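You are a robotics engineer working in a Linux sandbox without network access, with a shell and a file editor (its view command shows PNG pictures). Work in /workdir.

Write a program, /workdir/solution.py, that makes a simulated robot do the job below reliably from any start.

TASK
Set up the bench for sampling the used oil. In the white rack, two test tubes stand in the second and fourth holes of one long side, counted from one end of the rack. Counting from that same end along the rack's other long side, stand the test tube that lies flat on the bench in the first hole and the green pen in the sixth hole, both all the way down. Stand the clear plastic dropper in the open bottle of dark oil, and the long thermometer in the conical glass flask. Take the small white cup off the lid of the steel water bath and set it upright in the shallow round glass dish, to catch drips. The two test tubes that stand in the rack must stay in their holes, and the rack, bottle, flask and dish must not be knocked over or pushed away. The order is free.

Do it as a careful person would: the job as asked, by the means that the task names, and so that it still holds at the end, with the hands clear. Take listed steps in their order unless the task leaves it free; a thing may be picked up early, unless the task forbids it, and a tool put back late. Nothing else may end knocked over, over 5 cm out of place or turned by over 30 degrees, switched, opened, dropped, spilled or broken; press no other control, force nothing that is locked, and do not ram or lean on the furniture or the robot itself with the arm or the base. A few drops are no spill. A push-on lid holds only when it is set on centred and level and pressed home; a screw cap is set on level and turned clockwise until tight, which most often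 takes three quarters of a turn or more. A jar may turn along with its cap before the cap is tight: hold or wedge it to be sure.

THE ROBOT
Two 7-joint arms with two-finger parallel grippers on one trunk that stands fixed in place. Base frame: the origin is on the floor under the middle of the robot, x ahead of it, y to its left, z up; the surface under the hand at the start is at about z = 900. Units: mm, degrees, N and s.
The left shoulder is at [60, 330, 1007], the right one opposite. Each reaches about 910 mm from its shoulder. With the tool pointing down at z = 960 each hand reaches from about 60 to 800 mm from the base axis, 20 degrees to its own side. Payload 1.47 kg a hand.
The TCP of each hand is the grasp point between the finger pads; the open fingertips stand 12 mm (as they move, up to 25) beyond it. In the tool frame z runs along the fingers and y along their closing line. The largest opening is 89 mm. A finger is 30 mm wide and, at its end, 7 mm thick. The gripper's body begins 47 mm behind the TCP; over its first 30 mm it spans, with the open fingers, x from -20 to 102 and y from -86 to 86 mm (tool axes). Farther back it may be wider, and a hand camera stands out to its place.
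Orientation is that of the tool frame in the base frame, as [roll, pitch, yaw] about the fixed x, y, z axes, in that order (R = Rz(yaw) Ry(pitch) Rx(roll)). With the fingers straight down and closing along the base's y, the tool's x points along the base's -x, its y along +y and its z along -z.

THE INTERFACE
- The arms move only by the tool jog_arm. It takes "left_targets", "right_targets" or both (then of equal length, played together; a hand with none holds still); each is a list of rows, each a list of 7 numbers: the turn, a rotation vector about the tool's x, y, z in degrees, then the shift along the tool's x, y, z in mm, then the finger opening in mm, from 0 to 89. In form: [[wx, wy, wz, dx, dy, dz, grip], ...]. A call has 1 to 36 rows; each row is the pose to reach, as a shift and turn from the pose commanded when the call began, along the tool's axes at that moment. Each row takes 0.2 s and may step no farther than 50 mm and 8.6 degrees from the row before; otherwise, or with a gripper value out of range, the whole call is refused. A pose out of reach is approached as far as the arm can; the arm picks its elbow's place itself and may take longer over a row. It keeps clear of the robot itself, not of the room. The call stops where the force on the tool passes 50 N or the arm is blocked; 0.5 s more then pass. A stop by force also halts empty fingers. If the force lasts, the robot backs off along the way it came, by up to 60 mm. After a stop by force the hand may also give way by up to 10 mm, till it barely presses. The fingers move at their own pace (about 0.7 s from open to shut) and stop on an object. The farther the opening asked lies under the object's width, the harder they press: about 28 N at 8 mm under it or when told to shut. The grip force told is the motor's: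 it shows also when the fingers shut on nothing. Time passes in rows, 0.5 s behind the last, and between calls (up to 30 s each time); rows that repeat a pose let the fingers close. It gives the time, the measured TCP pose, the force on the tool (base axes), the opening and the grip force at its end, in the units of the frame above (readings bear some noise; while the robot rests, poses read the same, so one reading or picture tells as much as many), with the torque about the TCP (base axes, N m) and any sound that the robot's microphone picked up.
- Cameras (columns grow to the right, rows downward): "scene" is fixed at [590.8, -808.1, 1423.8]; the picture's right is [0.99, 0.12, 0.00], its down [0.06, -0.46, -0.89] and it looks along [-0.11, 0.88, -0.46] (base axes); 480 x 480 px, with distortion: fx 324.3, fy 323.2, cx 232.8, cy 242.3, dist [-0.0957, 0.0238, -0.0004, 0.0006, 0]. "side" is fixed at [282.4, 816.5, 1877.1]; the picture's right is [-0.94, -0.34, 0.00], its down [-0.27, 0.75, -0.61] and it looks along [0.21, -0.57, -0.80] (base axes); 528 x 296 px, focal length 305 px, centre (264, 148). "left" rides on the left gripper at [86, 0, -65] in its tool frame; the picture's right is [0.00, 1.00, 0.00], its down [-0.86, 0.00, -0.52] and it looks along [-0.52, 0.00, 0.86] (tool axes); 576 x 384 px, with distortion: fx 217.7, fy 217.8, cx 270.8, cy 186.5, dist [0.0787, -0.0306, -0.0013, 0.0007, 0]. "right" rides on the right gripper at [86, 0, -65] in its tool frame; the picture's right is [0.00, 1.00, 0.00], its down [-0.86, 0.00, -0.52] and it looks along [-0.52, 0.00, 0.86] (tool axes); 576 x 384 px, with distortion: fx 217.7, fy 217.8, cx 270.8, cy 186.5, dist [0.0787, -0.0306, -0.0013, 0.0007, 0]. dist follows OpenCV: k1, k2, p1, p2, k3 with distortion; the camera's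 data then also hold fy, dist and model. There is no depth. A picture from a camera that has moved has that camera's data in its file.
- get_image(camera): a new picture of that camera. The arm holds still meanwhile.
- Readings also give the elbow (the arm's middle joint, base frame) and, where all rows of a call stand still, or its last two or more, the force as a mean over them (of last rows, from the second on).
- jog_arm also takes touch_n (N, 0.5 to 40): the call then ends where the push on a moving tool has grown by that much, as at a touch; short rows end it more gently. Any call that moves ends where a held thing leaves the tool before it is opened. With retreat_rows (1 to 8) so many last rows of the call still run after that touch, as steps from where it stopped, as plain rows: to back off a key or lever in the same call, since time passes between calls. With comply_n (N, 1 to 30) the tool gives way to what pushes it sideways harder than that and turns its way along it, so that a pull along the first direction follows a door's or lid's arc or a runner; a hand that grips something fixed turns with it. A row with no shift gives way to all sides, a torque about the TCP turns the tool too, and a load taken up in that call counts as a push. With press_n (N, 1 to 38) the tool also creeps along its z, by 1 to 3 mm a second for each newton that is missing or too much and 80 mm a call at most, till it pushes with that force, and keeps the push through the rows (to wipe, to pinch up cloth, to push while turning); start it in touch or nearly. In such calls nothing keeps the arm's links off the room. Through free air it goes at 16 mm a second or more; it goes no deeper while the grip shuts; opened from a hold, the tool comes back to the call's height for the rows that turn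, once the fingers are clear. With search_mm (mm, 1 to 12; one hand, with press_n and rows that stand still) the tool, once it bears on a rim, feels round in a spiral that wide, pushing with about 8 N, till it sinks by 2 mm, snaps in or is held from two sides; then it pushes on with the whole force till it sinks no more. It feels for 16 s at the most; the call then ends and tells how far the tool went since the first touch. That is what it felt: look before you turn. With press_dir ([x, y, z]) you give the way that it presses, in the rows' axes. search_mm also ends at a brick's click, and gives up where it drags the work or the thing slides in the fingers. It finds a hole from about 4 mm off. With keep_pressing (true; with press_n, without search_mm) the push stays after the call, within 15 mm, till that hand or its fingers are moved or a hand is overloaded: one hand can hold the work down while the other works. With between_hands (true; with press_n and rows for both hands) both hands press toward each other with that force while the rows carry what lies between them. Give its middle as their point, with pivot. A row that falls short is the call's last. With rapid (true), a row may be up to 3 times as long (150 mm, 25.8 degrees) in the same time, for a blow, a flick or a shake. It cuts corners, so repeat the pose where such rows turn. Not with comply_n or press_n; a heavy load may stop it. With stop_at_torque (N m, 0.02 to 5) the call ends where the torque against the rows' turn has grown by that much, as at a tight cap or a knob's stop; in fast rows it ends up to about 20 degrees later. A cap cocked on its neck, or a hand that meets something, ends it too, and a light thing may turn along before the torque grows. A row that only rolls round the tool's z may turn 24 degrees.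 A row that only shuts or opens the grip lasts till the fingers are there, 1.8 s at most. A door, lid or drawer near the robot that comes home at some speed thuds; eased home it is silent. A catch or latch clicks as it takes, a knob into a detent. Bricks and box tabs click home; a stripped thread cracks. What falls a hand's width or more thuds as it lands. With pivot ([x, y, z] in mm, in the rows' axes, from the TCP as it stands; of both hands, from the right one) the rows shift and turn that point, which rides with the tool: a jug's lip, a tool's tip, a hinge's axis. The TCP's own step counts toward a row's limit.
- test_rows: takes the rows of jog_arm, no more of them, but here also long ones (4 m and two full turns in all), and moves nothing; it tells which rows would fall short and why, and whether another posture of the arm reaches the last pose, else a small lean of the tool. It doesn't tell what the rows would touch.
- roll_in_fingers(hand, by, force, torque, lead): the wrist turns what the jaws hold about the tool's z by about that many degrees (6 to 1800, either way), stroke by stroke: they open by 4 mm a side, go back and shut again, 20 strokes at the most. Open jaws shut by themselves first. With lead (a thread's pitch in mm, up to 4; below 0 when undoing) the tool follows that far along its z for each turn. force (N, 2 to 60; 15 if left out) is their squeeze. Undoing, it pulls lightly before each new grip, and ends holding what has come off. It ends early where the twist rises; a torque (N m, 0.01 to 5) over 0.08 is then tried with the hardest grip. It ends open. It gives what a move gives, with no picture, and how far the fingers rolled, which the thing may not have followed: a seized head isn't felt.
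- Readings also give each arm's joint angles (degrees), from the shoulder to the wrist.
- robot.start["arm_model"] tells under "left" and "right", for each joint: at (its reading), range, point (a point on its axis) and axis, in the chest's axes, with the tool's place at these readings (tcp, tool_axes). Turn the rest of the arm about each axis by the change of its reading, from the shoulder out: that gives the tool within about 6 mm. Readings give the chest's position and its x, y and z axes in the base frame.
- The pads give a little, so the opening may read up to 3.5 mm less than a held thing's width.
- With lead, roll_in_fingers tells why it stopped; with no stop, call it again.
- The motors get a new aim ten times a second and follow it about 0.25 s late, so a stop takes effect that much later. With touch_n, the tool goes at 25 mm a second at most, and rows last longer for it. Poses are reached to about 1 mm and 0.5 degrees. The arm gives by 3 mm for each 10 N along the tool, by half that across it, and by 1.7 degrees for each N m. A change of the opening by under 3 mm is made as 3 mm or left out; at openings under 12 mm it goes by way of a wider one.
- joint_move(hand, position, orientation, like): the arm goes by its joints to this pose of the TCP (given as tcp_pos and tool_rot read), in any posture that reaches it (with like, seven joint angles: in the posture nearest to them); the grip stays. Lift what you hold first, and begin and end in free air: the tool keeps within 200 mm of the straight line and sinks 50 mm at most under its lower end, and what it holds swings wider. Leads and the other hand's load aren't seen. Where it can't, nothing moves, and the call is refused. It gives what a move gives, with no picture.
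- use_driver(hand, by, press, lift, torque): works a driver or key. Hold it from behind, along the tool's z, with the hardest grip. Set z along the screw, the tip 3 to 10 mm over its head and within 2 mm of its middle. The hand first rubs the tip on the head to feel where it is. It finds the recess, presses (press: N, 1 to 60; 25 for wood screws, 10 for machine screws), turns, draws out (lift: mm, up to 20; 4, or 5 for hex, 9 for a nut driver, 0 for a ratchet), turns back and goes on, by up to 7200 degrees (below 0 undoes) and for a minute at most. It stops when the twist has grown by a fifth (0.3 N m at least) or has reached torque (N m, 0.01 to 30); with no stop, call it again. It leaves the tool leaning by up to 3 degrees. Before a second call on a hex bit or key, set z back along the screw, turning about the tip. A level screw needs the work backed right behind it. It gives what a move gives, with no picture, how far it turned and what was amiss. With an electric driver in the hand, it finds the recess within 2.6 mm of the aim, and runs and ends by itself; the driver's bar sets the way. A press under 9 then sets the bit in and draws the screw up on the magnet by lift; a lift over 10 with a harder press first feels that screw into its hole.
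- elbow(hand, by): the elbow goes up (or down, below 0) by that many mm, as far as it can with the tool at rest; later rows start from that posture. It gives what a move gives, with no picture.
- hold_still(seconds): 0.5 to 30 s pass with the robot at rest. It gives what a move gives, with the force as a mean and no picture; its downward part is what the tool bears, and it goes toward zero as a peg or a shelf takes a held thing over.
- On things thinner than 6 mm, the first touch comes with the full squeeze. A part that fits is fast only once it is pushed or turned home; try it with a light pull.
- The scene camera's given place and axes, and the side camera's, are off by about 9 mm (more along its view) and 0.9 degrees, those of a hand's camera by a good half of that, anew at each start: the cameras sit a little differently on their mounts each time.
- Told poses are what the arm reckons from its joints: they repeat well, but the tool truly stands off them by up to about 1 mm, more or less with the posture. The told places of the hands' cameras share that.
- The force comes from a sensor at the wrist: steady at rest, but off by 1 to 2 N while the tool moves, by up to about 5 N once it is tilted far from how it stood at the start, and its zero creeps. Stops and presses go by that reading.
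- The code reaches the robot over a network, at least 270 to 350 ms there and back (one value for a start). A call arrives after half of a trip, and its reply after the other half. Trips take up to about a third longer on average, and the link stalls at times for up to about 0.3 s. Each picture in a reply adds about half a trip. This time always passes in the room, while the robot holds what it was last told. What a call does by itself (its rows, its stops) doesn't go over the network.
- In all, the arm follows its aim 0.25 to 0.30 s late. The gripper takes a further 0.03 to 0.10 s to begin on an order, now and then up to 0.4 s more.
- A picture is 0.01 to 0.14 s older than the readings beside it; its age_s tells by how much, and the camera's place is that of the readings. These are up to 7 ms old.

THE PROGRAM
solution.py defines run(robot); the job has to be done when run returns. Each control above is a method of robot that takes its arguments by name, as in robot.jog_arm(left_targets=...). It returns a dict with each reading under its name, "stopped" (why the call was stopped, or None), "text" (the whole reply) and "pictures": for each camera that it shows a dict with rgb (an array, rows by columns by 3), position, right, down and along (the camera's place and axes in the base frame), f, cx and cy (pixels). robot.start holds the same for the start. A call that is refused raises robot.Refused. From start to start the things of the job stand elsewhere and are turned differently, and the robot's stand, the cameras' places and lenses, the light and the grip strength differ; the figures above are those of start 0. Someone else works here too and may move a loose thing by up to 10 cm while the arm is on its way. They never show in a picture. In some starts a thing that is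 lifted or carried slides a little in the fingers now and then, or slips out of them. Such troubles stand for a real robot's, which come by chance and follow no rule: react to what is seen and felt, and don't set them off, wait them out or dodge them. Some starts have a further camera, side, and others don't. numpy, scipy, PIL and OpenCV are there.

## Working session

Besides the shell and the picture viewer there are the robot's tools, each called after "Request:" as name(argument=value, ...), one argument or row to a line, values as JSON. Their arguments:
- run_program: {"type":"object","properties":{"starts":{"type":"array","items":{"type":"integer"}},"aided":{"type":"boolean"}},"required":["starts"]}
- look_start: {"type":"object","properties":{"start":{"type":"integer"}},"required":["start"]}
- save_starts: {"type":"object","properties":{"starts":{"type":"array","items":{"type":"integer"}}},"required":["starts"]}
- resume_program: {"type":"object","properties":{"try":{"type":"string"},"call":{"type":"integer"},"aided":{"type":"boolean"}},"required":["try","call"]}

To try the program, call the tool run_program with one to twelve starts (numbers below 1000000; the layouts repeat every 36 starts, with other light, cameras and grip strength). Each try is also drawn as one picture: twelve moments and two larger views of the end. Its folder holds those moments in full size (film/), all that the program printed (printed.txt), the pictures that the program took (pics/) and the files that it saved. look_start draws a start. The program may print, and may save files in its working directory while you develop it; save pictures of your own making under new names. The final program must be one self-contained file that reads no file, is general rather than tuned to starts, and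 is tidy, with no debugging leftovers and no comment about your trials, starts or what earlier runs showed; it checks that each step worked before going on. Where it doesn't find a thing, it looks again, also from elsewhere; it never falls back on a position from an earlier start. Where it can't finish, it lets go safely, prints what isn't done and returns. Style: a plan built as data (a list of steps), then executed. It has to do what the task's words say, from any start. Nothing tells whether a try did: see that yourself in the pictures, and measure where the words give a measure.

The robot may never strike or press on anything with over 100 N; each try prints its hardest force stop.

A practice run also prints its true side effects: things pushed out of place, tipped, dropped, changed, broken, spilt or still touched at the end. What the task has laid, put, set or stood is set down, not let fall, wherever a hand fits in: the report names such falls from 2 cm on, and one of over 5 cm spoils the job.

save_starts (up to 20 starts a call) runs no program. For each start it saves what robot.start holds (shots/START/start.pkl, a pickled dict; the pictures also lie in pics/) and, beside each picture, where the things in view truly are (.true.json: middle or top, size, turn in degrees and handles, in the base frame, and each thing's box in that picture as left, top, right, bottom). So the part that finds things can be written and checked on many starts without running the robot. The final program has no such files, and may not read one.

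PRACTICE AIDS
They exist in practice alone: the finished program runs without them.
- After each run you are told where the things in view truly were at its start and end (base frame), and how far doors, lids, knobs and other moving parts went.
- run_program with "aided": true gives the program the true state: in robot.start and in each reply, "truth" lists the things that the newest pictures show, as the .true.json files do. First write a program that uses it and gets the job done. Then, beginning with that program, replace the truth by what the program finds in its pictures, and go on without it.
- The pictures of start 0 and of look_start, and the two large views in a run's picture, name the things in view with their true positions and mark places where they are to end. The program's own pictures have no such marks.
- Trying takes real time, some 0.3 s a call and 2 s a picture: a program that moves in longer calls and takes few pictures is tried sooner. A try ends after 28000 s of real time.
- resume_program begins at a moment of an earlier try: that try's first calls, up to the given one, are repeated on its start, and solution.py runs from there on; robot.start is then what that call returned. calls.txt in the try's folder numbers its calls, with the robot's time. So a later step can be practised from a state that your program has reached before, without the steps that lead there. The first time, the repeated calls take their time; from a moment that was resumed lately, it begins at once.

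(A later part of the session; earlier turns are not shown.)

```bash
cd /workdir; cat parts/p92_find*
```

```text
# ---------------------------------------------------------------- looking for the things

# The score from which a thing counts as seen, in the order in which they are looked for.
SURE = {'bottle': 0.28, 'flask': 0.3, 'dish': 0.3, 'pen': 0.55, 'thermometer': 0.45, 'dropper': 0.45, 'test tube': 0.36,
        'cup': 0.3, 'rack': 0.3}
CLEAR_LEAD = 0.07
PLAINLY = 1.4  # a vessel that scores under this multiple of that gets a close look, as the arms must steer round it
LID_SPOTS = ((565, 620, LID_Z), (565, 400, LID_Z))


def length_of(name):
    return RODS[name].length if name in RODS else 0.0


def eyes_of(views):
    return [view.eye for view in views]


def is_new(tool, others):
    return np.all(np.linalg.norm((np.reshape(others, (-1, 4, 4)) - tool)[:, :3, 3], axis=1) > 30)


class Finder(Mover):
    """Looks with the hands' cameras, and keeps the bench's places up to date."""

    def __init__(self, robot):
        super().__init__(robot)
        self.rack_visit = 0

    def look_ways(self, hand, name, target, distance, unlike=()):
        without = (name, 'bench', 'unseen', 'standing tubes', *RODS, *(('bath',) if on_lid(target) else ()))
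        arms, least_lean = self.arms, {'bottle': 25, 'flask': 25, 'rack': 15}.get(name, 0)
        return view_ways(self.bench, arms.mounts[hand], hand, target, distance, arms.opening[hand], arms.load[hand],
                         unlike, without, least_lean)

    def look_at(self, name, target, distance, unlike=(), hand=None, near=None):
        """A view of a thing's place, not from near the points in unlike: by the given, the laden or the better hand."""
        hands = [hand] if hand else [h for h in HANDS if self.arms.load[h] is not None] or HANDS
        ways = {h: self.look_ways(h, name, target, distance, unlike) for h in hands}
        if len(hands) > 1:
            hands = sorted(hands, key=lambda h: (self.rate(h, ways[h]) or [np.inf])[0])
        self.go(hands[0], ways[hands[0]], near=near)
        view = self.arms.look(hands[0])
        if len(hands) > 1 and view.is_dazzled(target):
            with suppress(Setback):
                return self.look_at(name, target, distance, unlike, hands[1])
        return view

    def survey(self, views, wanted):
        """Further looks, till every part of the bench is covered that many times in these views and the new ones."""
        points, screens = survey_points(self.bench), self.bench.screens(())
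        need = np.maximum(wanted - sum(coverage(view, points, screens) for view in views), np.zeros(len(points)))
        options = {view.hand: survey_ways(self.bench, view, points) for view in self.arms.start_views if view.hand}
        chosen, taken = [], [view.tool for view in views]
        for _ in range(12):
            options = {hand: [option for option in options[hand] if is_new(option[0], taken)] for hand in HANDS}
            gains = {hand: [np.minimum(need, covered) @ need for _, covered in options[hand]] for hand in HANDS}
            most = max(max(gains[hand], default=0) for hand in HANDS)
            if most < 4:
                break
            ways = {hand: [(70 * (1 - gain / most), [tool], covered)
                           for gain, (tool, covered) in zip(gains[hand], options[hand]) if gain > 3] for hand in HANDS}
            rated = [(best, hand) for hand in HANDS if (best := self.rate(hand, ways[hand], now=EASY_POSTURE))]
            if not rated:
                break
            (_, posture, way), hand = min(rated, key=lambda r: r[0][0])
            chosen.append((hand, posture, way))
            taken += way[1]
            need = np.maximum(need - way[2], 0)
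        new = []
        for hand in HANDS:
            mine = [c for c in chosen if c[0] == hand]
            while mine:
                _, _, way = mine.pop(int(np.argmin([sweep(c[1] - self.arms.joints(hand)) for c in mine])))
                with suppress(Setback):
                    self.go(hand, [way])
                    new.append(self.arms.look(hand))
        return new

    def sight_rack(self, view, frame):
        """Notes where the holes show in the view, to refine that hand's mount; tells whether enough of them did."""
        near, score = search_rack([view], frame[:3, 3], 24, bearing(frame[:3, 0]) + np.arange(-3.0, 3.1, 1.5))
        pixels, good = sight_holes(view, near)
        if score > 0.2 and good.sum() > 5:
            view.mount.sightings.append((self.rack_visit, frame, view, pixels, good))
        return score > 0.2 and good.sum() > 5

    def find_rack(self, views, hands=HANDS):
        """Finds the rack and its standing tubes, and with its holes how the hands' cameras truly sit."""
        frame, score = search_rack(views, apply(self.bench.frame, [650, 0, 0]), 900, np.arange(0.0, 180.0, 3.0))
        note('rack', score)
        if score < 0.8 * SURE['rack']:
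            return False
        self.bench.places['rack'] = Rack(frame, 1)
        self.rack_visit += 1
        middle = frame[:3, 3]
        sighted = [view for view in views if view.worth(middle, 2.8) > 0.8 and self.sight_rack(view, frame)]
        for round_number in range(3):
            for hand in sorted(hands, key=lambda hand: hand != views[-1].hand):
                mine = [view for view in sighted if view.hand == hand]
                for _ in range(1 + (len(mine) < 2 and not round_number)):
                    with suppress(Setback):
                        views.append(self.look_at('rack', middle, 240.0, eyes_of(mine), hand))
                        mine.append(views[-1])
                        sighted.append(views[-1])
                        self.sight_rack(views[-1], frame)
            frames = refit_mounts(list(self.arms.mounts.values()))
            self.bench.places['rack'], lead = find_standing_tubes(views, frames.get(self.rack_visit, frame))
            note('standing tubes', lead)
            if lead > 0.2:
                return True
        del self.bench.places['rack']
        return False

    def search(self, name, views, centre=None, size=None):
        """The likeliest place of a thing in the views, its score, and for a rod the lead of that way round."""
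        bench = self.bench
        if centre is None:
            centre, size = apply(bench.frame, [650, 70, BENCH_Z]), (700, 1140)
        yaw = bearing(bench.frame[:3, 0])
        if on_lid(centre):
            lid = bench.furniture['bath'][0]
            return *search_ring(views, 'cup on the lid', centre, size, yaw,
                                allowed=lambda points: lid.distance(points - 60 * UP) < -5), 1.0
        screens = bench.screens_for(name)

        def allowed(points):
            ground = np.zeros(points.shape[:-1] + (4,))
            ground[..., :2], ground[..., 2] = points[..., :2], BENCH_Z + 6
            clear = gap(ground[..., None, :], screens) > (3 if name in RODS else 15)
            return clear & (bench.local(points)[..., 0] > BENCH_EDGE + (30 if name in TALL_VESSELS else 3))

        if name in RODS:
            return search_rod(views, name, centre, size, yaw, screens, allowed)
        return *search_ring(views, name, centre, size, yaw, screens, allowed), 1.0

    def find(self, name, views, centre=None, size=None):
        """Finds a thing in the views, looking closer at the likeliest place till it is sure; tells whether it did."""
        if name == 'rack':
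            return self.find_rack(views, [h for h in HANDS if self.arms.load[h] is not None] or HANDS)
        close = []
        for looks_left in (3, 2, 1, 0):
            place, score, lead = self.search(name, views, centre, size)
            if close:
                nearby = self.search(name, close, middle_of(name, place), 30 + length_of(name))
                note('close', name, place, score, lead, *nearby)
                place, score, lead = max((place, score, lead), nearby, key=lambda found: found[1])
            note(name, place, score, lead)
            sure = SURE[name] * (PLAINLY if name in VESSELS and not close else 1.0)
            if (score > sure and lead > CLEAR_LEAD) or (not looks_left and score > 0.7 * SURE[name]):
                self.bench.places[name] = place
                return True
            if not looks_left or score < (0.35 if close else 0.2) * SURE[name]:
                break
            with suppress(Setback):
                close.append(self.look_closely(name, place, close))
                views.append(close[-1])
        return False

    def look_closely(self, name, place, earlier):
        """A close view of a thing; of a tube from beyond each end in turn, as its rim shows from the open side only."""
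        eyes, target = eyes_of(earlier), middle_of(name, place)
        if name != 'test tube':
            return self.look_at(name, target, 290.0 if name == 'thermometer' else 220.0, eyes)
        outward = place.axis * (-1 if sum((eye - target) @ place.axis for eye in eyes) > 0 else 1)
        unlike = [*eyes, target + 200 * UP, target - 100 * outward + 170 * UP]
        return self.look_at(name, target + 70 * outward, 200.0, unlike)

    def find_anew(self, name):
        """Looks for a thing about where it was last, then wherever it may be."""
        bench = self.bench
        last = middle_of(name, bench.places.pop(name)) if name in bench.places else bench.lost.pop(name, None)
        if name in VESSELS or name == 'rack':
            bench.unseen = [bench.tall_things() if last is None else Column(last, 210.0, TUBE_TOP)]
        spots = ([] if last is None else [last]) + (list(apply(bench.frame, LID_SPOTS)) if name == 'cup' else [])
        try:
            for spot in spots:
                views = []
                for distance in (260.0,) if on_lid(spot) else (340.0, 300.0):
                    with suppress(Setback):
                        views.append(self.look_at(name, spot, distance, eyes_of(views)))
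                if views and self.find(name, views, spot, 300 + length_of(name)):
                    return
            if any(load is not None for load in self.arms.load.values()) or not self.find(name, self.survey([], 1.8)):
                raise Missing(f'the {name} is not to be seen')
        finally:
            bench.unseen = []

    def get_bearings(self):
        """Looks the bench over, and finds what stands and lies on it."""
        views = [view for view in self.arms.start_views if view.hand]
        views += self.survey(views, 1.5)
        self.find('rack', views)
        self.bench.reframe(find_bench(views, self.bench.frame))
        for again in (False, True):
            missing = [name for name in ('rack', *VESSELS, *SEARCH_ORDER) if name not in self.bench.places]
            if missing and again:
                views += self.survey(views, 3.0)
            for name in missing:
                self.find(name, views)
                if all(tall in self.bench.places for tall in ('rack', *TALL_VESSELS)):
                    self.bench.unseen = []
        self.bench.unseen = []

    def seen_lying(self, view, name):
        """A rod as the view shows it at about its known place, or None if it does not lie there."""
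        rod, screens = self.bench.places[name], self.bench.screens_for(name)
        seen, score, cover = fit_lying(view, name, rod, screens)
        if cover < 0.3:
            return rod
        for way, lead in ((rod, 0.04), (rod.reversed(RODS[name].length), 0.12)):
            other = fit_lying(view, name, way, screens, True)
            if other[1] / (max(other[2], cover) + 0.1) > score / (cover + 0.1) + lead:
                seen, score, cover = other
        note('lies', name, seen, score / cover)
        return seen if score / cover > 0.7 * SURE[name] else None

    def refresh(self, name, hand, target, near):
        """Makes sure of where a vessel or the rack stands, by a look with the hand that is about to go there."""
        views = []
        for _ in range(2):
            with suppress(Setback):
                views.append(self.look_at(name, target, 210.0, eyes_of(views), hand, near))
                place, score = self.sight(name, views[-1:], 30)
                off = np.linalg.norm((middle_of(name, place) - middle_of(name, self.bench.places[name]))[:2])
                note('stands', name, place, score, off)
                if score > 0.8 * SURE[name] and off < 7:
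                    self.bench.places[name] = place
                    return
        self.find_anew(name)

    def sight(self, name, views, size):
        """The likeliest place of a vessel or the rack near where it is thought to be, and its score."""
        known = self.bench.places[name]
        if name != 'rack':
            return self.search(name, views, np.r_[known[:2], BENCH_Z], size)[:2]
        yaws = bearing(known.frame[:3, 0]) + np.arange(-2.0, 2.1, 0.5)
        frame, score = search_rack(views, known.frame[:3, 3], size, yaws)
        return Rack(frame, known.side), score

    def has_moved(self, view, name):
        """Whether the view clearly shows a vessel or the rack away from its known place."""
        here, about = self.sight(name, [view], 20)[1], self.sight(name, [view], 260)[1]
        note('over', name, here, about)
        return about > max(SURE[name], 2.0 * here + 0.1)

    def check_neighbours(self, *names):
        """Makes sure that the tall vessels beside these things still stand where they did."""
        places = self.bench.places
        for vessel in TALL_VESSELS:
            if vessel in places and vessel not in names and any(
                    np.linalg.norm((middle_of(name, places[name]) - places[vessel])[:2]) < 280 for name in names):
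                with suppress(Setback, Missing):
                    if self.has_moved(self.look_at(vessel, places[vessel], 250.0), vessel):
                        self.find_anew(vessel)

    def is_in_place(self, name, into):
        """Whether the thing is to be seen standing where it belongs."""
        mouth, floor = self.bench.mouth(name, into)
        views, distance = [], 330.0 if name == 'thermometer' else 230.0
        for _ in range(3):
            with suppress(Setback):
                views.append(self.look_at(into, mouth + 25 * UP, distance, eyes_of(views)))
                if name in ('cup', 'test tube'):
                    score = search_ring(views[-1:], 'cup' if name == 'cup' else 'standing tube', mouth, 28)[1]
                else:
                    score = standing_likeness(views[-1], name, into, mouth, floor)
                note('in place', name, score)
                if score > 0.45 * SURE[name]:
                    return True
        return False
```

```bash
cd /workdir; cat parts/p93_work*
```

```text
# ---------------------------------------------------------------- the work

@dataclass
class Hold:
    """What a hand holds, and how: a rod with its grasp and its place in the tool frame, or the cup with its grasp."""
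    hand: str
    name: str
    grasp: object
    rod: Rod = None


class Worker(Finder):
    """Takes the things up and puts them where they belong."""

    def __init__(self, robot):
        super().__init__(robot)
        self.hold = None
        self.misses = []    # (thing, grasp) for each grip that got nothing

    def doubt(self, name, grasp):
        """What a grasp costs more for having missed before."""
        return 8.0 * self.misses.count((name, grasp))

    def take_over(self, hold, load):
        self.hold, self.arms.load[hold.hand] = hold, load
        del self.bench.places[hold.name]

    def let_go(self, opening, rise):
        hand, self.hold = self.hold.hand, None
        self.arms.load[hand] = None
        self.arms.jog(hand, [shifted(self.arms.tool(hand), rise * UP)] * 3, [opening] * 3)

    def check_hold(self):
        if self.arms.width(self.hold.hand) < (3.0 if self.hold.rod else 2 * CUP_RADIUS - 4.5):
            raise Dropped(f'the {self.hold.name} has left the fingers')

    # ------------------------------------------------------------ rods

    def choose_grasp(self, name, into):
        """The hand and grasp that best serve both to take the rod and to stand it in its place."""
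        rod, best = self.bench.places[name], (np.inf, None, None)
        for cost, grasp in standing_grasps(name):
            cost += self.doubt(name, grasp)
            for hand in HANDS:
                if cost + 12 > best[0]:
                    break
                taking = self.rate(hand, grasp_ways(self.bench, hand, name, rod, grasp), (name,), EASY_POSTURE)
                if taking and cost + taking[0] + 6 < best[0]:
                    ways = insertion_ways(self.bench, hand, name, into, grasp.held(name, rod))
                    standing = self.rate(hand, ways, (name,), EASY_POSTURE)
                    if standing and cost + taking[0] + standing[0] < best[0]:
                        best = cost + taking[0] + standing[0], hand, grasp
        return best

    def best_takings(self, hand, name):
        """The two cheapest grasps by which this hand can take the rod up as it lies: (cost, hand, grasp)."""
        rod, found = self.bench.places[name], []
        for cost, grasp in shifting_grasps(name):
            if len(found) < 3 or cost + 4 < min(f[0] for f in found):
                taking = self.rate(hand, grasp_ways(self.bench, hand, name, rod, grasp), (name,), EASY_POSTURE)
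                found += [(cost + self.doubt(name, grasp) + taking[0], hand, grasp)] if taking else []
        return sorted(found, key=lambda f: f[0])[:2]

    def best_standings(self, hand, name, into):
        """The two cheapest grasps by which this hand can stand the rod in its place: (cost, hand, grasp)."""
        rod, found = self.bench.places[name], []
        for cost, grasp in standing_grasps(name):
            if sum(f[0] < cost + 10 for f in found) > 1:
                break
            ways = insertion_ways(self.bench, hand, name, into, grasp.held(name, rod))
            standing = self.rate(hand, ways, (name,), EASY_POSTURE)
            found += [(cost + standing[0], hand, grasp)] if standing else []
        return sorted(found, key=lambda f: f[0])[:2]

    def choose_shift(self, name, into):
        """How to lay a rod down where it can be taken for standing: cost, hand, grasp, and its new place."""
        bench = self.bench
        takings = [option for hand in HANDS for option in self.best_takings(hand, name)]
        standings = [option for hand in HANDS for option in self.best_standings(hand, name, into)]

        def cheapest(options, spot):
            best = (np.inf, None, None)
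            for cost, hand, grasp in sorted(options, key=lambda option: option[0]):
                if cost + 8 < best[0]:
                    step = self.rate(hand, grasp_ways(bench, hand, name, spot, grasp)[:2], (name,), EASY_POSTURE)
                    if step and cost + step[0] < best[0]:
                        best = cost + step[0], hand, grasp
            return best

        plans = []
        for cost, spot in free_spots(bench, name)[:400] if takings and standings else ():
            second = cheapest(standings, spot)
            first = cheapest(takings, spot) if second[1] else second
            if first[1]:
                plans.append((cost + first[0] + second[0], first[1], first[2], spot))
                if len(plans) == 14:
                    break
        return min(plans, key=lambda plan: plan[0], default=(np.inf, None, None, None))

    def come_over(self, hand, name, grasp, hover):
        """Comes down from the hover, looking on the way; gives the pose to grip at, or None if the rod has moved."""
        arms, bench, opening = self.arms, self.bench, grasp.opening(name)
        planned = grasp.tool(bench.places[name], opening)
        seen = self.seen_lying(arms.look(hand), name)
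        if seen is None and name not in bench.found_again:
            return self.look_again(name)
        rod = bench.places[name] = seen or bench.places[name]
        tool = grasp.tool(rod, opening)
        distance, angle = pose_gap(tool, planned)
        way = (0, [hover, shifted(tool, 30 * UP), tool])
        if distance > 20 or angle > 8 or not clear_ways([way], bench.solids((name, 'bench')), opening, 1.0):
            return None
        arms.glide(hand, way[1][1:2])
        seen = self.seen_lying(arms.look(hand), name)
        moved = seen is None or np.linalg.norm(seen.at(grasp.grip) - rod.at(grasp.grip)) > 20
        if moved and name not in bench.found_again:
            arms.glide(hand, [hover])
            return self.look_again(name)
        arms.glide(hand, [shifted(tool, 7 * UP)])
        return tool

    def take_rod(self, hand, name, grasp):
        """Takes the lying rod and lifts it; False if it does not lie where it was thought to."""
        arms, bench, kind, opening = self.arms, self.bench, RODS[name], grasp.opening(name)
        arms.grip(hand, opening)
        hover = self.go(hand, grasp_ways(bench, hand, name, bench.places[name], grasp))[1][0]
        tool = self.come_over(hand, name, grasp, hover)
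        if tool is None:
            return False
        bench.found_again.discard(name)
        arms.feel(hand, shifted(tool, -5 * UP))
        landed, back = arms.tool(hand), [shifted(tool, 30 * UP), hover]
        if landed[2, 3] - tool[2, 3] < 2.5:
            seat, snug = shifted(landed, TIP_ROOM * UP), 2 * kind.radius + 4
            if grasp.roll:
                arms.jog(hand, [seat] * 2, [snug] * 2)
                seat = shifted(seat, grasp.tool(bench.places[name], snug)[:3, 3] - tool[:3, 3])
            arms.jog(hand, [seat] * 3, [arms.opening[hand], 0.0, 0.0])
            note('grip', name, landed[2, 3] - tool[2, 3], arms.width(hand))
            if (2 * kind.radius - 4 if grasp.grip in kind.grips else 4.0) < arms.width(hand) < 2 * kind.radius + 4:
                held = grasp.held(name, bench.places[name])
                self.take_over(Hold(hand, name, grasp, held), rod_spheres(name, held))
                arms.glide(hand, back)
                self.check_hold()
                return True
            arms.grip(hand, opening)
        note('missed', name, landed[2, 3] - tool[2, 3])
        self.misses.append((name, grasp))
        arms.glide(hand, back)
        self.find_anew(name)
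        return False

    def forget(self, name):
        """Has a thing looked for again before the next try."""
        self.bench.lost[name] = middle_of(name, self.bench.places.pop(name))

    def look_again(self, name):
        """Finds a thing anew, and notes if it has not moved after all."""
        before = middle_of(name, self.bench.places[name])
        self.find_anew(name)
        if np.linalg.norm(middle_of(name, self.bench.places[name]) - before) < 20:
            self.bench.found_again.add(name)

    def lay_rod(self, spot):
        arms, hand, name, grasp = self.arms, self.hold.hand, self.hold.name, self.hold.grasp
        hover, low, down = self.go(hand, grasp_ways(self.bench, hand, name, spot, grasp))[1]
        arms.glide(hand, [low, shifted(down, 14 * UP)])
        for force in (2.5, 7.0):
            if arms.tool(hand)[2, 3] > down[2, 3] + 4:
                arms.feel(hand, shifted(down, -5 * UP), force)
        self.let_go(grasp.opening(name), 1.0 + abs(grasp.roll) / 8)
        self.bench.places[name] = spot
        arms.glide(hand, [low, hover])

    def insert(self, into):
        """Stands the held rod in its place; where it meets the rim, it is tried as if it had turned in the fingers."""
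        arms, bench, hand, name, held = self.arms, self.bench, self.hold.hand, self.hold.name, self.hold.rod
        best = self.rate(hand, insertion_ways(bench, hand, name, into, held))
        if not best:
            raise Setback('there is no way into the ' + into)
        self.refresh(into, hand, bench.mouth(name, into)[0], best[1])
        azimuth, lean = self.go(hand, insertion_ways(bench, hand, name, into, held))[2]
        if self.has_moved(arms.look(hand), into):
            self.find_anew(into)
            azimuth, lean = self.go(hand, insertion_ways(bench, hand, name, into, held))[2]
        mouth, lever = bench.mouth(name, into)[0], self.hold.grasp.grip
        for offset in np.array([0, 1, 2, -1, 3, -2, 4]) * MOUTH_STEP[into]:
            turned = held.turned(lever, np.degrees(offset / lever))
            above, down, back, fall = insertion(bench, name, into, turned, azimuth, lean)
            axis = unit(above[:3, 3] - down[:3, 3])
            near = shifted(above, (mouth[2] + 18 - CARRY_Z) / axis[2] * axis)
            arms.glide(hand, [near])
            arms.look(hand)  # DEV
            arms.feel(hand, shifted(down, np.clip(fall, -20.0, 0.0) * axis))
            self.check_hold()
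            left = (arms.tool(hand)[:3, 3] - down[:3, 3]) @ axis
            note('left to go', name, offset, left)
            if left < 18:
                self.let_go(release_opening(name), 0.5)
                bench.stood[name] = into
                back = shifted(back, max(left, 0.0) * axis)
                return arms.glide(hand, [back, shifted(back, 60 * UP)], 15.0)
            arms.glide(hand, [near], 15.0)
        arms.glide(hand, [above])
        raise Setback(f'the {name} does not go into the {into}')

    def stand(self, name, into):
        """Takes a rod and stands it in its place; one that lies awkwardly is first laid down elsewhere."""
        shifted_already = False
        for _ in range(6):
            cost, hand, grasp = self.choose_grasp(name, into)
            note('grasp', name, cost, hand, grasp)
            if hand is None or (cost > 45 and not shifted_already):
                shift_cost, shifter, first, spot = self.choose_shift(name, into)
                note('shift', name, shift_cost, shifter, first)
                if shift_cost < cost:
                    if self.take_rod(shifter, name, first):
                        self.lay_rod(spot)
                        shifted_already = True
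                    continue
            if hand is None:
                break
            if self.take_rod(hand, name, grasp):
                return self.insert(into)
        self.forget(name)
        raise Setback('there is no way to take the ' + name)

    # ------------------------------------------------------------ the cup

    def in_dish(self):
        return np.r_[self.bench.places['dish'][:2], VESSELS['dish'].floor_z + CUP_HEIGHT]

    def choose_cup_grasp(self):
        """The hand and grasp that best serve both to take the cup and to set it in the dish."""
        bench, best = self.bench, (np.inf, None, None)
        for grasps in CUP_GRASPS:
            for grasp, hand in product(grasps, HANDS):
                taking = self.rate(hand, cup_ways(bench, bench.places['cup'], grasp), ('cup',), EASY_POSTURE)
                setting = taking and self.rate(hand, cup_ways(bench, self.in_dish(), grasp), ('cup',), EASY_POSTURE)
                if setting and taking[0] + setting[0] + self.doubt('cup', grasp) < best[0]:
                    best = taking[0] + setting[0] + self.doubt('cup', grasp), hand, grasp
            if best[1] and not self.doubt('cup', best[2]):
                break
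        return best

    def take_cup(self, hand, grasp):
        """Takes the cup and lifts it; False if it does not stand where it was thought to."""
        arms, bench = self.arms, self.bench
        arms.grip(hand, CUP_OPENING)
        _, (away, _, _), azimuth = self.go(hand, cup_ways(bench, bench.places['cup'], grasp))
        for height in (48, 25):
            rim, score, _ = self.search('cup', [arms.look(hand)], bench.places['cup'], 16)
            note('stands', 'cup', rim, score)
            if score > 0.6 * SURE['cup']:
                bench.places['cup'] = rim
            elif 'cup' not in bench.found_again:
                arms.glide(hand, [away])
                self.look_again('cup')
                return False
            arms.glide(hand, [grasp.tool(bench.places['cup'], azimuth, height)])
        down, lifted = (grasp.tool(bench.places['cup'], azimuth, height) for height in (0, 48))
        bench.found_again.discard('cup')
        arms.feel(hand, down)
        landed = arms.tool(hand)[2, 3] < down[2, 3] + 7
        if landed and -4.5 < arms.grip(hand, 2 * CUP_RADIUS - 6) - 2 * CUP_RADIUS < 3:
            note('grip', 'cup', arms.tool(hand)[2, 3] - down[2, 3], pose_gap(arms.tool(hand), down)[0], arms.width(hand))
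            self.take_over(Hold(hand, 'cup', grasp), np.array([[*grasp.held(), 24.0]]))
            arms.glide(hand, [lifted, away])
            self.check_hold()
            return True
        note('missed', 'cup', arms.tool(hand)[2, 3] - down[2, 3], arms.width(hand))
        self.misses.append(('cup', grasp))
        arms.grip(hand, CUP_OPENING)
        arms.glide(hand, [lifted, away])
        self.find_anew('cup')
        return False

    def put_cup(self, rim, into=None):
        arms, hand, grasp = self.arms, self.hold.hand, self.hold.grasp
        _, (away, lifted, down), azimuth = self.go(hand, cup_ways(self.bench, rim, grasp))
        if into and self.has_moved(arms.look(hand), into):
            self.forget(into)
            raise Setback(f'the {into} has been moved')
        arms.glide(hand, [lifted, grasp.tool(rim, azimuth, 18)])
        arms.feel(hand, grasp.tool(rim, azimuth, -6), 2.5)
        self.check_hold()
        note('left to go', 'cup', arms.tool(hand)[2, 3] - down[2, 3])
        if arms.tool(hand)[2, 3] > down[2, 3] + 8:
            arms.glide(hand, [lifted, away])
            raise Setback('the cup came down on something')
        self.let_go(CUP_OPENING, 0.5)
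        self.bench.places['cup'] = rim
        arms.glide(hand, [lifted, away])

    def choose_lid_place(self, hand, grasp):
        """A place before the lid's handle to which this grasp can bring the cup for a firm one, or None."""
        rated = []
        for rim in apply(self.bench.frame, [[497, y, LID_Z + CUP_HEIGHT] for y in (620, 560, 500, 440)]):
            steps = [self.rate(hand, cup_ways(self.bench, rim, g), ('cup',)) for g in (grasp, CupGrasp(45))]
            rated += [(steps[0][0] + steps[1][0], rim)] if all(steps) else []
        return min(rated, key=lambda option: option[0], default=(np.inf, None))[1]

    def push_cup_out(self):
        """Pushes a cup from under the lid's handle, where no grasp gets at it; False if it stands elsewhere."""
        arms, ways = self.arms, push_ways(self.bench, self.bench.places['cup'])
        hand = next((hand for hand in HANDS if self.rate(hand, ways, ('cup',))), None)
        if hand is None:
            return False
        arms.grip(hand, 0.0)
        _, (away, start), end = self.go(hand, ways)
        if not arms.feel(hand, start):
            arms.feel(hand, end)
        note('pushed', self.bench.local(apply(arms.tool(hand), [0, 0, TIP])).round(1).tolist())
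        arms.glide(hand, [away], 15.0)
        arms.grip(hand, CUP_OPENING)
        self.find_anew('cup')
        return True

    def set_upright(self, name, into):
        """Takes the cup and sets it in the dish; one that is hard to reach is first brought nearer on the lid."""
        bench, shifted_already = self.bench, False
        for round_number in range(6):
            _, hand, grasp = self.choose_cup_grasp()
            note('cup', hand, grasp)
            if hand is None:
                if round_number < 3 and self.push_cup_out():
                    continue
                break
            to_shift = not grasp.firm and not shifted_already and on_lid(bench.places[name])
            nearer = self.choose_lid_place(hand, grasp) if to_shift else None
            if not self.take_cup(hand, grasp):
                continue
            if nearer is not None:
                self.put_cup(nearer)
                shifted_already = True
                continue
            best = self.rate(hand, cup_ways(bench, self.in_dish(), grasp))
            self.refresh(into, hand, bench.places[into], best[1] if best else None)
            self.put_cup(self.in_dish(), into)
            bench.stood[name] = into
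            return
        self.forget(name)
        raise Setback('there is no way to take the cup')

    # ------------------------------------------------------------ steps, and what to do after a setback

    def free_hand(self):
        """Lays down what is still held on a free part of the bench, or notes where it was lost."""
        arms, bench, hold = self.arms, self.bench, self.hold
        if hold is None:
            return
        with suppress(Dropped):
            arms.call('hold_still', seconds=1.0)
            self.check_hold()
            for _, spot in free_spots(bench, hold.name if hold.rod else 'pen')[:120]:
                rim = np.r_[middle_of('pen', spot)[:2], BENCH_Z + CUP_HEIGHT]
                ways = (grasp_ways(bench, hold.hand, hold.name, spot, hold.grasp) if hold.rod
                        else cup_ways(bench, rim, hold.grasp))
                if self.rate(hold.hand, ways):
                    return self.lay_rod(spot) if hold.rod else self.put_cup(rim)
            raise Setback(f'there is no place to lay the {hold.name} down')
        below = apply(arms.tool(hold.hand), arms.load[hold.hand][:, :3].mean(0))
        over_bath = bench.furniture['bath'][0].distance(np.r_[below[:2], LID_Z - 30]) < 0
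        bench.lost[hold.name] = np.r_[below[:2], LID_Z if over_bath else BENCH_Z]
        self.let_go(40.0, 0.0)

    def attempt(self, step):
        """One try at a step, with a look at what came of it."""
        bench, still_held = self.bench, self.hold and self.hold.name
        self.free_hand()
        if still_held == step.thing and step.thing in bench.places:
            self.forget(step.thing)  # it may not have been held as was thought
        for name in (step.into, step.thing):
            if name not in bench.places:
                self.find_anew(name)
        self.check_neighbours(step.thing, step.into)
        bench.stood.pop(step.thing, None)
        getattr(self, step.action)(step.thing, step.into)
        if not self.is_in_place(step.thing, step.into):
            bench.lost[step.thing] = np.r_[bench.mouth(step.thing, step.into)[0][:2], BENCH_Z]
            bench.places.pop(step.thing, None)
            raise Setback(f'the {step.thing} is not to be seen in its place')

    def carry_out(self, step):
        """Tries a step till it is done; gives what went wrong in the end, or None."""
        for _ in range(TRIES):
            try:
                return self.attempt(step)
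            except Exception as setback:  # whatever it is, the hands must still be freed and the other steps tried
                note('SETBACK', type(setback).__name__, setback)
                trouble = setback
                if isinstance(setback, Missing):
                    break
        return str(trouble)

    def withdraw(self):
        """Sets down what is still held, and takes both arms away from the work."""
        with suppress(Exception):
            self.free_hand()
        for hand in HANDS:
            with suppress(Exception):
                self.park(hand)


@dataclass(frozen=True)
class Step:
    action: str
    thing: str
    into: str


# The tall thermometer comes last, so that it is not in the way of the rest.
PLAN = [
    Step('stand', 'test tube', 'rack'),
    Step('stand', 'pen', 'rack'),
    Step('stand', 'dropper', 'bottle'),
    Step('set_upright', 'cup', 'dish'),
    Step('stand', 'thermometer', 'flask'),
]
TRIES = 3
ROUNDS = 2  # a step that has failed is taken up again after the others


def run(robot):
    worker = Worker(robot)
    with suppress(Exception):  # what is not found now is looked for again at its step
        worker.get_bearings()
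    open_steps = dict.fromkeys(PLAN)
    for _ in range(ROUNDS):
        open_steps = {step: trouble for step in open_steps if (trouble := worker.carry_out(step))}
    worker.withdraw()
    for step, trouble in open_steps.items():
        print(f'Not done: the {step.thing} in the {step.into} ({trouble}).')
```

```bash
cd /workdir; cat parts/p91_move.py parts/p7_arms.py parts/p5_things.py
```

```text
# ---------------------------------------------------------------- getting about

class Mover:
    """Takes the arms through the room as it is known."""

    def __init__(self, robot):
        self.arms = Arms(robot)
        for view in self.arms.start_views:
            if view.hand:
                fit_mount_to_fingers(view)
                view.layers.pop('clear', None)
        self.bench = Bench(find_bench(self.arms.start_views))
        self.rest = {hand: self.choose_rest(hand) for hand in HANDS}

    def space(self, hand, without=(), opening=None, other_at_rest=False):
        arms, other = self.arms, OTHER[hand]
        spheres = arms.spheres(other, self.rest[other] if other_at_rest else None)
        return Space(hand, self.bench.solids(without), spheres, opening or arms.opening[hand], arms.load[hand])

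    def rate(self, hand, ways, without=(), now=None):
        """The best of the ways for this arm with the other one at rest: (cost, posture, way), or None."""
        now = self.arms.joints(hand) if now is None else now
        return self.space(hand, without, 40.0, True).best_posture(now, ways) if ways else None

    def go(self, hand, ways, without=(), near=None):
        """Takes the hand to the start of the best way that it can get to, and gives that way."""
        self.park(OTHER[hand])
        shunned = []
        for _ in range(4):
            space = self.space(hand, without)
            best = space.best_posture(self.arms.joints(hand) if near is None else near, ways, shunned)
            if best is None:
                break
            if self.arms.travel(hand, space, best[1], [self.bench.tall_things()]):
                return best[2]
            shunned.append(best[1])
        raise Setback('there is no free way for the arm')

    def choose_rest(self, hand):
        """A folded posture as far from the work as the room allows."""
        q = np.array([[swing, lift, 0.0, 95, 0, 80 - lift, 0] for swing in range(-120, 1, 10) for lift in (-30, -45)])
        room = Space(hand, self.bench.solids(), np.array([[0, 0, -1e3, 1]]), 89.0).gap(q)
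        over_bench = self.bench.local(link_frames(hand, q)[:, 7, :3, 3])[:, 0]
        cost = np.maximum(over_bench - 100, 0) / 10 + np.abs(q[:, 0] + 60) / 10 + np.maximum(60 - room, 0)
        return q[cost.argmin()]

    def park(self, hand):
        goal = np.r_[self.rest[hand][:6], np.clip(self.arms.joints(hand)[6], -90, 90)]
        for _ in range(2):
            resting = np.linalg.norm(self.arms.tool(hand)[:3, 3] - link_frames(hand, goal)[7, :3, 3]) < 20
            if resting or self.arms.travel(hand, self.space(hand), goal, [self.bench.tall_things()]):
                return
        raise Setback('there is no free way for the arm')
# ---------------------------------------------------------------- the robot

LONGEST_HOP = np.array([24, 22, 24, 22, 24, 22, 40])


class Trouble(Exception):
    """Something did not go as planned."""


class Setback(Trouble):
    """A move could not be made, or did not do what it should."""


class Dropped(Trouble):
    """What the hand held has left it."""


class Missing(Trouble):
    """A thing is nowhere to be seen."""


class Arms:
    """The robot's calls, in terms of poses and postures."""

    def __init__(self, robot):
        self.robot, self.readings = robot, robot.start
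        self.opening = {hand: 89.0 for hand in HANDS}
        self.load = {hand: None for hand in HANDS}
        self.rng = np.random.default_rng(0)
        pictures = robot.start['pictures']
        self.mounts = {hand: Mount(np.linalg.inv(self.tool(hand)) @ picture_pose(pictures[hand])) for hand in HANDS}
        self.start_views = [self.view(camera, picture) for camera, picture in pictures.items()]

    def tool(self, hand):
        rotation = Rotation.from_euler('xyz', self.readings[hand + '_tool_rot'], degrees=True)
        return pose(rotation.as_matrix(), self.readings[hand + '_tcp_pos'])

    def joints(self, hand):
        return np.array(self.readings[hand + '_joint angles'], float)

    def width(self, hand):
        return self.readings[hand + '_gripper_width']

    def spheres(self, hand, joints=None):
        """The whole arm, as it stands or in another posture."""
        links, tools = arm_spheres(hand, (self.joints(hand) if joints is None else joints)[None])
        parts = [hand_spheres(self.opening[hand])] + ([] if self.load[hand] is None else [self.load[hand]])
        return np.concatenate([links[0], placed(tools, np.concatenate(parts))[0]])

    def view(self, camera, picture):
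        if camera not in HANDS:
            return View(picture)
        return View(picture, camera, self.tool(camera), self.mounts[camera], self.width(camera), self.load[camera])

    def look(self, camera):
        return self.view(camera, self.robot.get_image(camera=camera)['pictures'][camera])

    def call(self, control, **arguments):
        """Gives why the call was stopped, or None."""
        self.readings = getattr(self.robot, control)(**arguments)
        return self.readings['stopped']

    def jog(self, hand, tools, openings=None, **options):
        """Plays the poses as rows; gives why it was stopped, or None."""
        openings = [self.opening[hand]] * len(tools) if openings is None else openings
        for first in range(0, len(tools), 36):
            inverse = np.linalg.inv(self.tool(hand))
            rows = [[*Rotation.from_matrix(step[:3, :3]).as_rotvec(degrees=True), *step[:3, 3], opening]
                    for step, opening in zip(inverse @ np.array(tools[first:first + 36]), openings[first:])]
            stopped = self.call('jog_arm', **{hand + '_targets': np.array(rows, float).tolist()}, **options)
            self.opening[hand] = rows[-1][6]
            if stopped:
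                return stopped
        return None

    def glide(self, hand, corners, mm=25.0, opening=None):
        """Straight ways through free air."""
        if opening is not None:
            self.opening[hand] = opening
        self.expect_no_stop(hand, self.jog(hand, along([self.tool(hand), *corners], mm)[1:]))
        if pose_gap(self.tool(hand), corners[-1])[0] > 6:
            raise Setback('the arm fell short')

    def feel(self, hand, goal, force=3.0):
        """Goes slowly toward the goal until something is touched; tells whether it was."""
        stopped = self.jog(hand, between(self.tool(hand), goal, 3.0), touch_n=force)
        if stopped and 'as much as was asked' not in stopped:
            self.expect_no_stop(hand, stopped)
        return bool(stopped)

    def grip(self, hand, opening):
        self.jog(hand, [self.tool(hand)], [opening])
        return self.width(hand)

    def expect_no_stop(self, hand, stopped):
        if stopped:
            raise (Setback if 'force' in stopped or self.load[hand] is None else Dropped)(stopped)

    def travel(self, hand, space, goal, wary_of):
        """Goes to a posture by the joints, round all that is known to be in the way; tells whether it got there."""
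        for _ in range(3):
            now = self.joints(hand)
            if sweep(goal - now) < 8:
                return True
            route = space.route(now, goal, self.rng, wary_of) or space.route(now, goal, self.rng)
            if route is None:
                break
            if all(self.hop(hand, q) for a, b in zip([now] + route, route) for q in hops(a, b)):
                return True
        return False

    def hop(self, hand, goal):
        """One short move by the joints; tells whether the arm came to about that posture."""
        tool = link_frames(hand, goal)[7]
        with warnings.catch_warnings():
            warnings.simplefilter('ignore')
            angles = Rotation.from_matrix(tool[:3, :3]).as_euler('xyz', degrees=True)
        try:
            self.expect_no_stop(hand, self.call('joint_move', hand=hand, position=tool[:3, 3].tolist(),
                                                orientation=angles.tolist(), like=goal.tolist()))
        except self.robot.Refused:
            now = self.joints(hand)
            return np.abs(goal - now).max() > 12 and self.hop(hand, (now + goal) / 2) and self.hop(hand, goal)
        elbows = link_frames(hand, np.array([self.joints(hand), goal]))[:, 3, :3, 3]
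        return np.linalg.norm(elbows[0] - elbows[1]) < 30 and np.abs(self.joints(hand) - goal)[3:].max() < 25


def hops(a, b):
    """Postures from a (left out) to b, so near each other that joint_move keeps to them."""
    return np.linspace(a, b, 2 + int((np.abs(b - a) / LONGEST_HOP).max()))[1:]
# ---------------------------------------------------------------- the furniture and the things

# The fixed furniture, in the bench's frame (x away from its front edge, y to the left), which find_bench gives.
BENCH_EDGE = 319.0
BATH = ((455, 297, 900), (920, 720, 1187))
FURNITURE_BOXES = {
    'bench': [((BENCH_EDGE - 9, -760, 780), (1300, 1600, 900))],
    'bath': [BATH],
    'centrifuge': [((575, -690, 900), (900, -395, 1082))],
    'others': [((690, 330, 1187), (890, 510, 1370)),
               ((900, -800, 1430), (1300, 1600, 1520)), ((1100, -800, 900), (1300, 1600, 1450)),
               ((310, 770, 900), (570, 945, 1005)), ((630, 775, 900), (900, 960, 1700)),
               ((310, 1080, 900), (1200, 1600, 1700))],
}
FURNITURE_RODS = (  # the lid's handle, the apparatus beside the bath, and the bath's leads
    ((547, 653, 1187), (547, 652, 1214), 5), ((547, 652, 1214), (547, 641, 1223), 5),
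    ((547, 641, 1223), (547, 502, 1223), 5), ((547, 502, 1223), (547, 498, 1187), 6),
    ((556, 752, 1288), (600, 754, 1288), 16), ((604, 754, 1280), (608, 754, 1560), 17),
    ((604, 760, 1275), (625, 830, 1160), 22), ((603, 758, 1102), (680, 840, 1110), 12),
    ((608, 754, 1410), (600, 1200, 1480), 25),
    ((705, 453, 1307), (655, 361, 1302), 14), ((655, 361, 1302), (700, 340, 1187), 16),
    ((740, 330, 1310), (860, 190, 1050), 25), ((860, 190, 1050), (960, 100, 1050), 25),
    ((960, 100, 1050), (1060, 20, 1250), 25),
)
LID_Z = 1187.0
HANDLE_X = 547.0
HANDLE_GATE = (522.0, 629.0)  # the stretch of y where the fingers pass between the handle's posts


def on_lid(point):
    return point[2] > LID_Z - 20


def furniture(bench):
    """The furniture's solids by name, for the bench's frame."""
    solids = {name: [Box(bench, *box) for box in boxes] for name, boxes in FURNITURE_BOXES.items()}
    solids['others'] += [Capsule(*apply(bench, [a, b]), radius) for a, b, radius in FURNITURE_RODS]
    return solids


@dataclass(frozen=True)
class RodKind:
    length: float
    radius: float       # where it is gripped
    height: float       # of its axis, as it lies
    grips: tuple        # places to grip, measured from the end that goes down; the best first
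    pitches: tuple      # how far the hand may lean toward the upper end as it grips
    back: float         # how far the hand draws back after letting go


RODS = {
    'test tube': RodKind(150.0, 8.0, 8.2, (122, 110), (0, 15, 30, -12, 45, 58), 45.0),
    'pen': RodKind(142.0, 6.0, 5.0, (114, 104), (0, 12, 25, -10, 45, 58), 45.0),
    'dropper': RodKind(155.0, 6.5, 6.5, (137,), (0, 12, 25, -10, 45), 55.0),
    'thermometer': RodKind(300.0, 5.5, 5.4, (195, 175, 220, 255), (0, 12, -10, 24), 100.0),
}


@dataclass(frozen=True)
class VesselKind:
    rim_z: float
    rim_radius: float
    floor_z: float
    outline: tuple      # (radius, top) of the columns that hold it


VESSELS = {
    'bottle': VesselKind(1033.0, 15.0, 903.5, ((32, 1010), (19, 1033))),
    'flask': VesselKind(1045.0, 17.0, 903.5, ((43, 940), (34, 975), (24, 1005), (19, 1045))),
    'dish': VesselKind(914.0, 43.5, 904.5, ((44, 914),)),
}
TALL_VESSELS = ('bottle', 'flask')
CUP_HEIGHT, CUP_RADIUS = 21.0, 15.0
TUBE_TOP = 1054.0
RACK_FLOOR = 904.0

GOAL_HOLE = {'test tube': 1, 'pen': 6}
MOUTH_STEP = {'rack': 6.0, 'bottle': 9.0, 'flask': 9.0}  # about the play that a rod has in each mouth
SEARCH_ORDER = ('pen', 'thermometer', 'dropper', 'test tube')  # the plainest first


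@dataclass
class Rod:
    """A rod's place: the end that goes down, and the direction from there to the other end."""
    foot: np.ndarray
    axis: np.ndarray

    def at(self, distance):
        return self.foot + np.multiply.outer(distance, self.axis)

    def moved(self, frame):
        return Rod(apply(frame, self.foot), frame[:3, :3] @ self.axis)

    def reversed(self, length):
        return Rod(self.at(length), -self.axis)

    def turned(self, grip, degrees):
        """A held rod, turned about the fingers' closing line where it is gripped."""
        axis = turn([0, 1, 0], degrees) @ self.axis
        return Rod(self.at(grip) - grip * axis, axis)


def rod_spheres(name, rod):
    return beads(rod.foot, rod.at(RODS[name].length), RODS[name].radius + 3, spacing=1.5)


@dataclass
class Rack:
    """The rack's frame at the level of its holes, and which of them hold the standing tubes."""
    frame: np.ndarray
    side: int

    def hole(self, number, with_tubes):
        return apply(self.frame, [30.0 * (number - 3.5), 16.0 * self.side * (1 if with_tubes else -1), 0])


def middle_of(name, place):
    if name in RODS:
        return place.at(RODS[name].length / 2)
    return place.frame[:3, 3] if name == 'rack' else place


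class Bench:
    """What is known of the bench and of where the things on it are."""

    def __init__(self, frame):
        self.reframe(frame)
        self.places = {}            # where each thing is
        self.stood = {}             # what has been put into what
        self.lost = {}              # about where a thing that is missing was last
        self.found_again = set()    # things that a second search found where they were thought to be
        self.unseen = [self.tall_things()]

    def reframe(self, frame):
        self.frame, self.furniture = frame, furniture(frame)

    def local(self, points):
        return apply(np.linalg.inv(self.frame), points)

    def tall_things(self):
        """The room that standing things may take up while their places are not known."""
        return Box(self.frame, (BENCH_EDGE + 90, -480, 880), (1000, 300, TUBE_TOP))

    def mouth(self, name, into):
        """The middle of the opening that a thing goes into, and the level of the floor under it."""
        if into == 'rack':
            return self.places['rack'].hole(GOAL_HOLE[name], False), RACK_FLOOR
        return np.r_[self.places[into][:2], VESSELS[into].rim_z], VESSELS[into].floor_z

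    def solids(self, without=()):
        named = dict(self.furniture, unseen=self.unseen)
        for name, place in self.places.items():
            if name in RODS:
                named[name] = [Capsule(place.foot, place.at(RODS[name].length), RODS[name].radius + 1)]
            elif name in VESSELS:
                named[name] = [Column(place, radius, top) for radius, top in VESSELS[name].outline]
            elif name == 'cup':
                named[name] = [Capsule(place - 10 * UP, place - 9 * UP, CUP_RADIUS + 2)]
            else:
                half = np.array([*RACK_SIZE, 0]) / 2
                named[name] = [Box(place.frame, -half - 74 * UP, half + 2 * UP)]
                named['standing tubes'] = [Column(place.hole(k, True), 13.0, TUBE_TOP) for k in (2, 4)]
        for name, into in self.stood.items():
            if name in RODS and into in self.places:
                mouth, floor = self.mouth(name, into)
                top = floor + RODS[name].length
                named[name] = [Column(mouth, {'rack': 14.0, 'bottle': 22.0, 'flask': 80.0}[into], top + 2)]
        return [solid for name, solids in named.items() if name not in without for solid in solids]

    def screens(self, names):
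        """What a camera cannot see through: the apparatus, and those of the named things that have been found."""
        known = (*self.furniture, *self.places, *self.stood, 'unseen', 'standing tubes')
        return self.furniture['bath'] + self.furniture['centrifuge'] + self.solids([n for n in known if n not in names])

    def screens_for(self, name):
        """What may hide a thing or be taken for it; for a rod, that includes the edge of the bench."""
        edge = [Box(self.frame, (-900, -1500, 890), (BENCH_EDGE + 1, 1500, 912))] if name in RODS else []
        alike = {'flask'} if name == 'test tube' else set()
        return edge + self.screens({'rack', 'bottle', 'dish', 'pen', 'thermometer', 'dropper', *alike} - {name})
```

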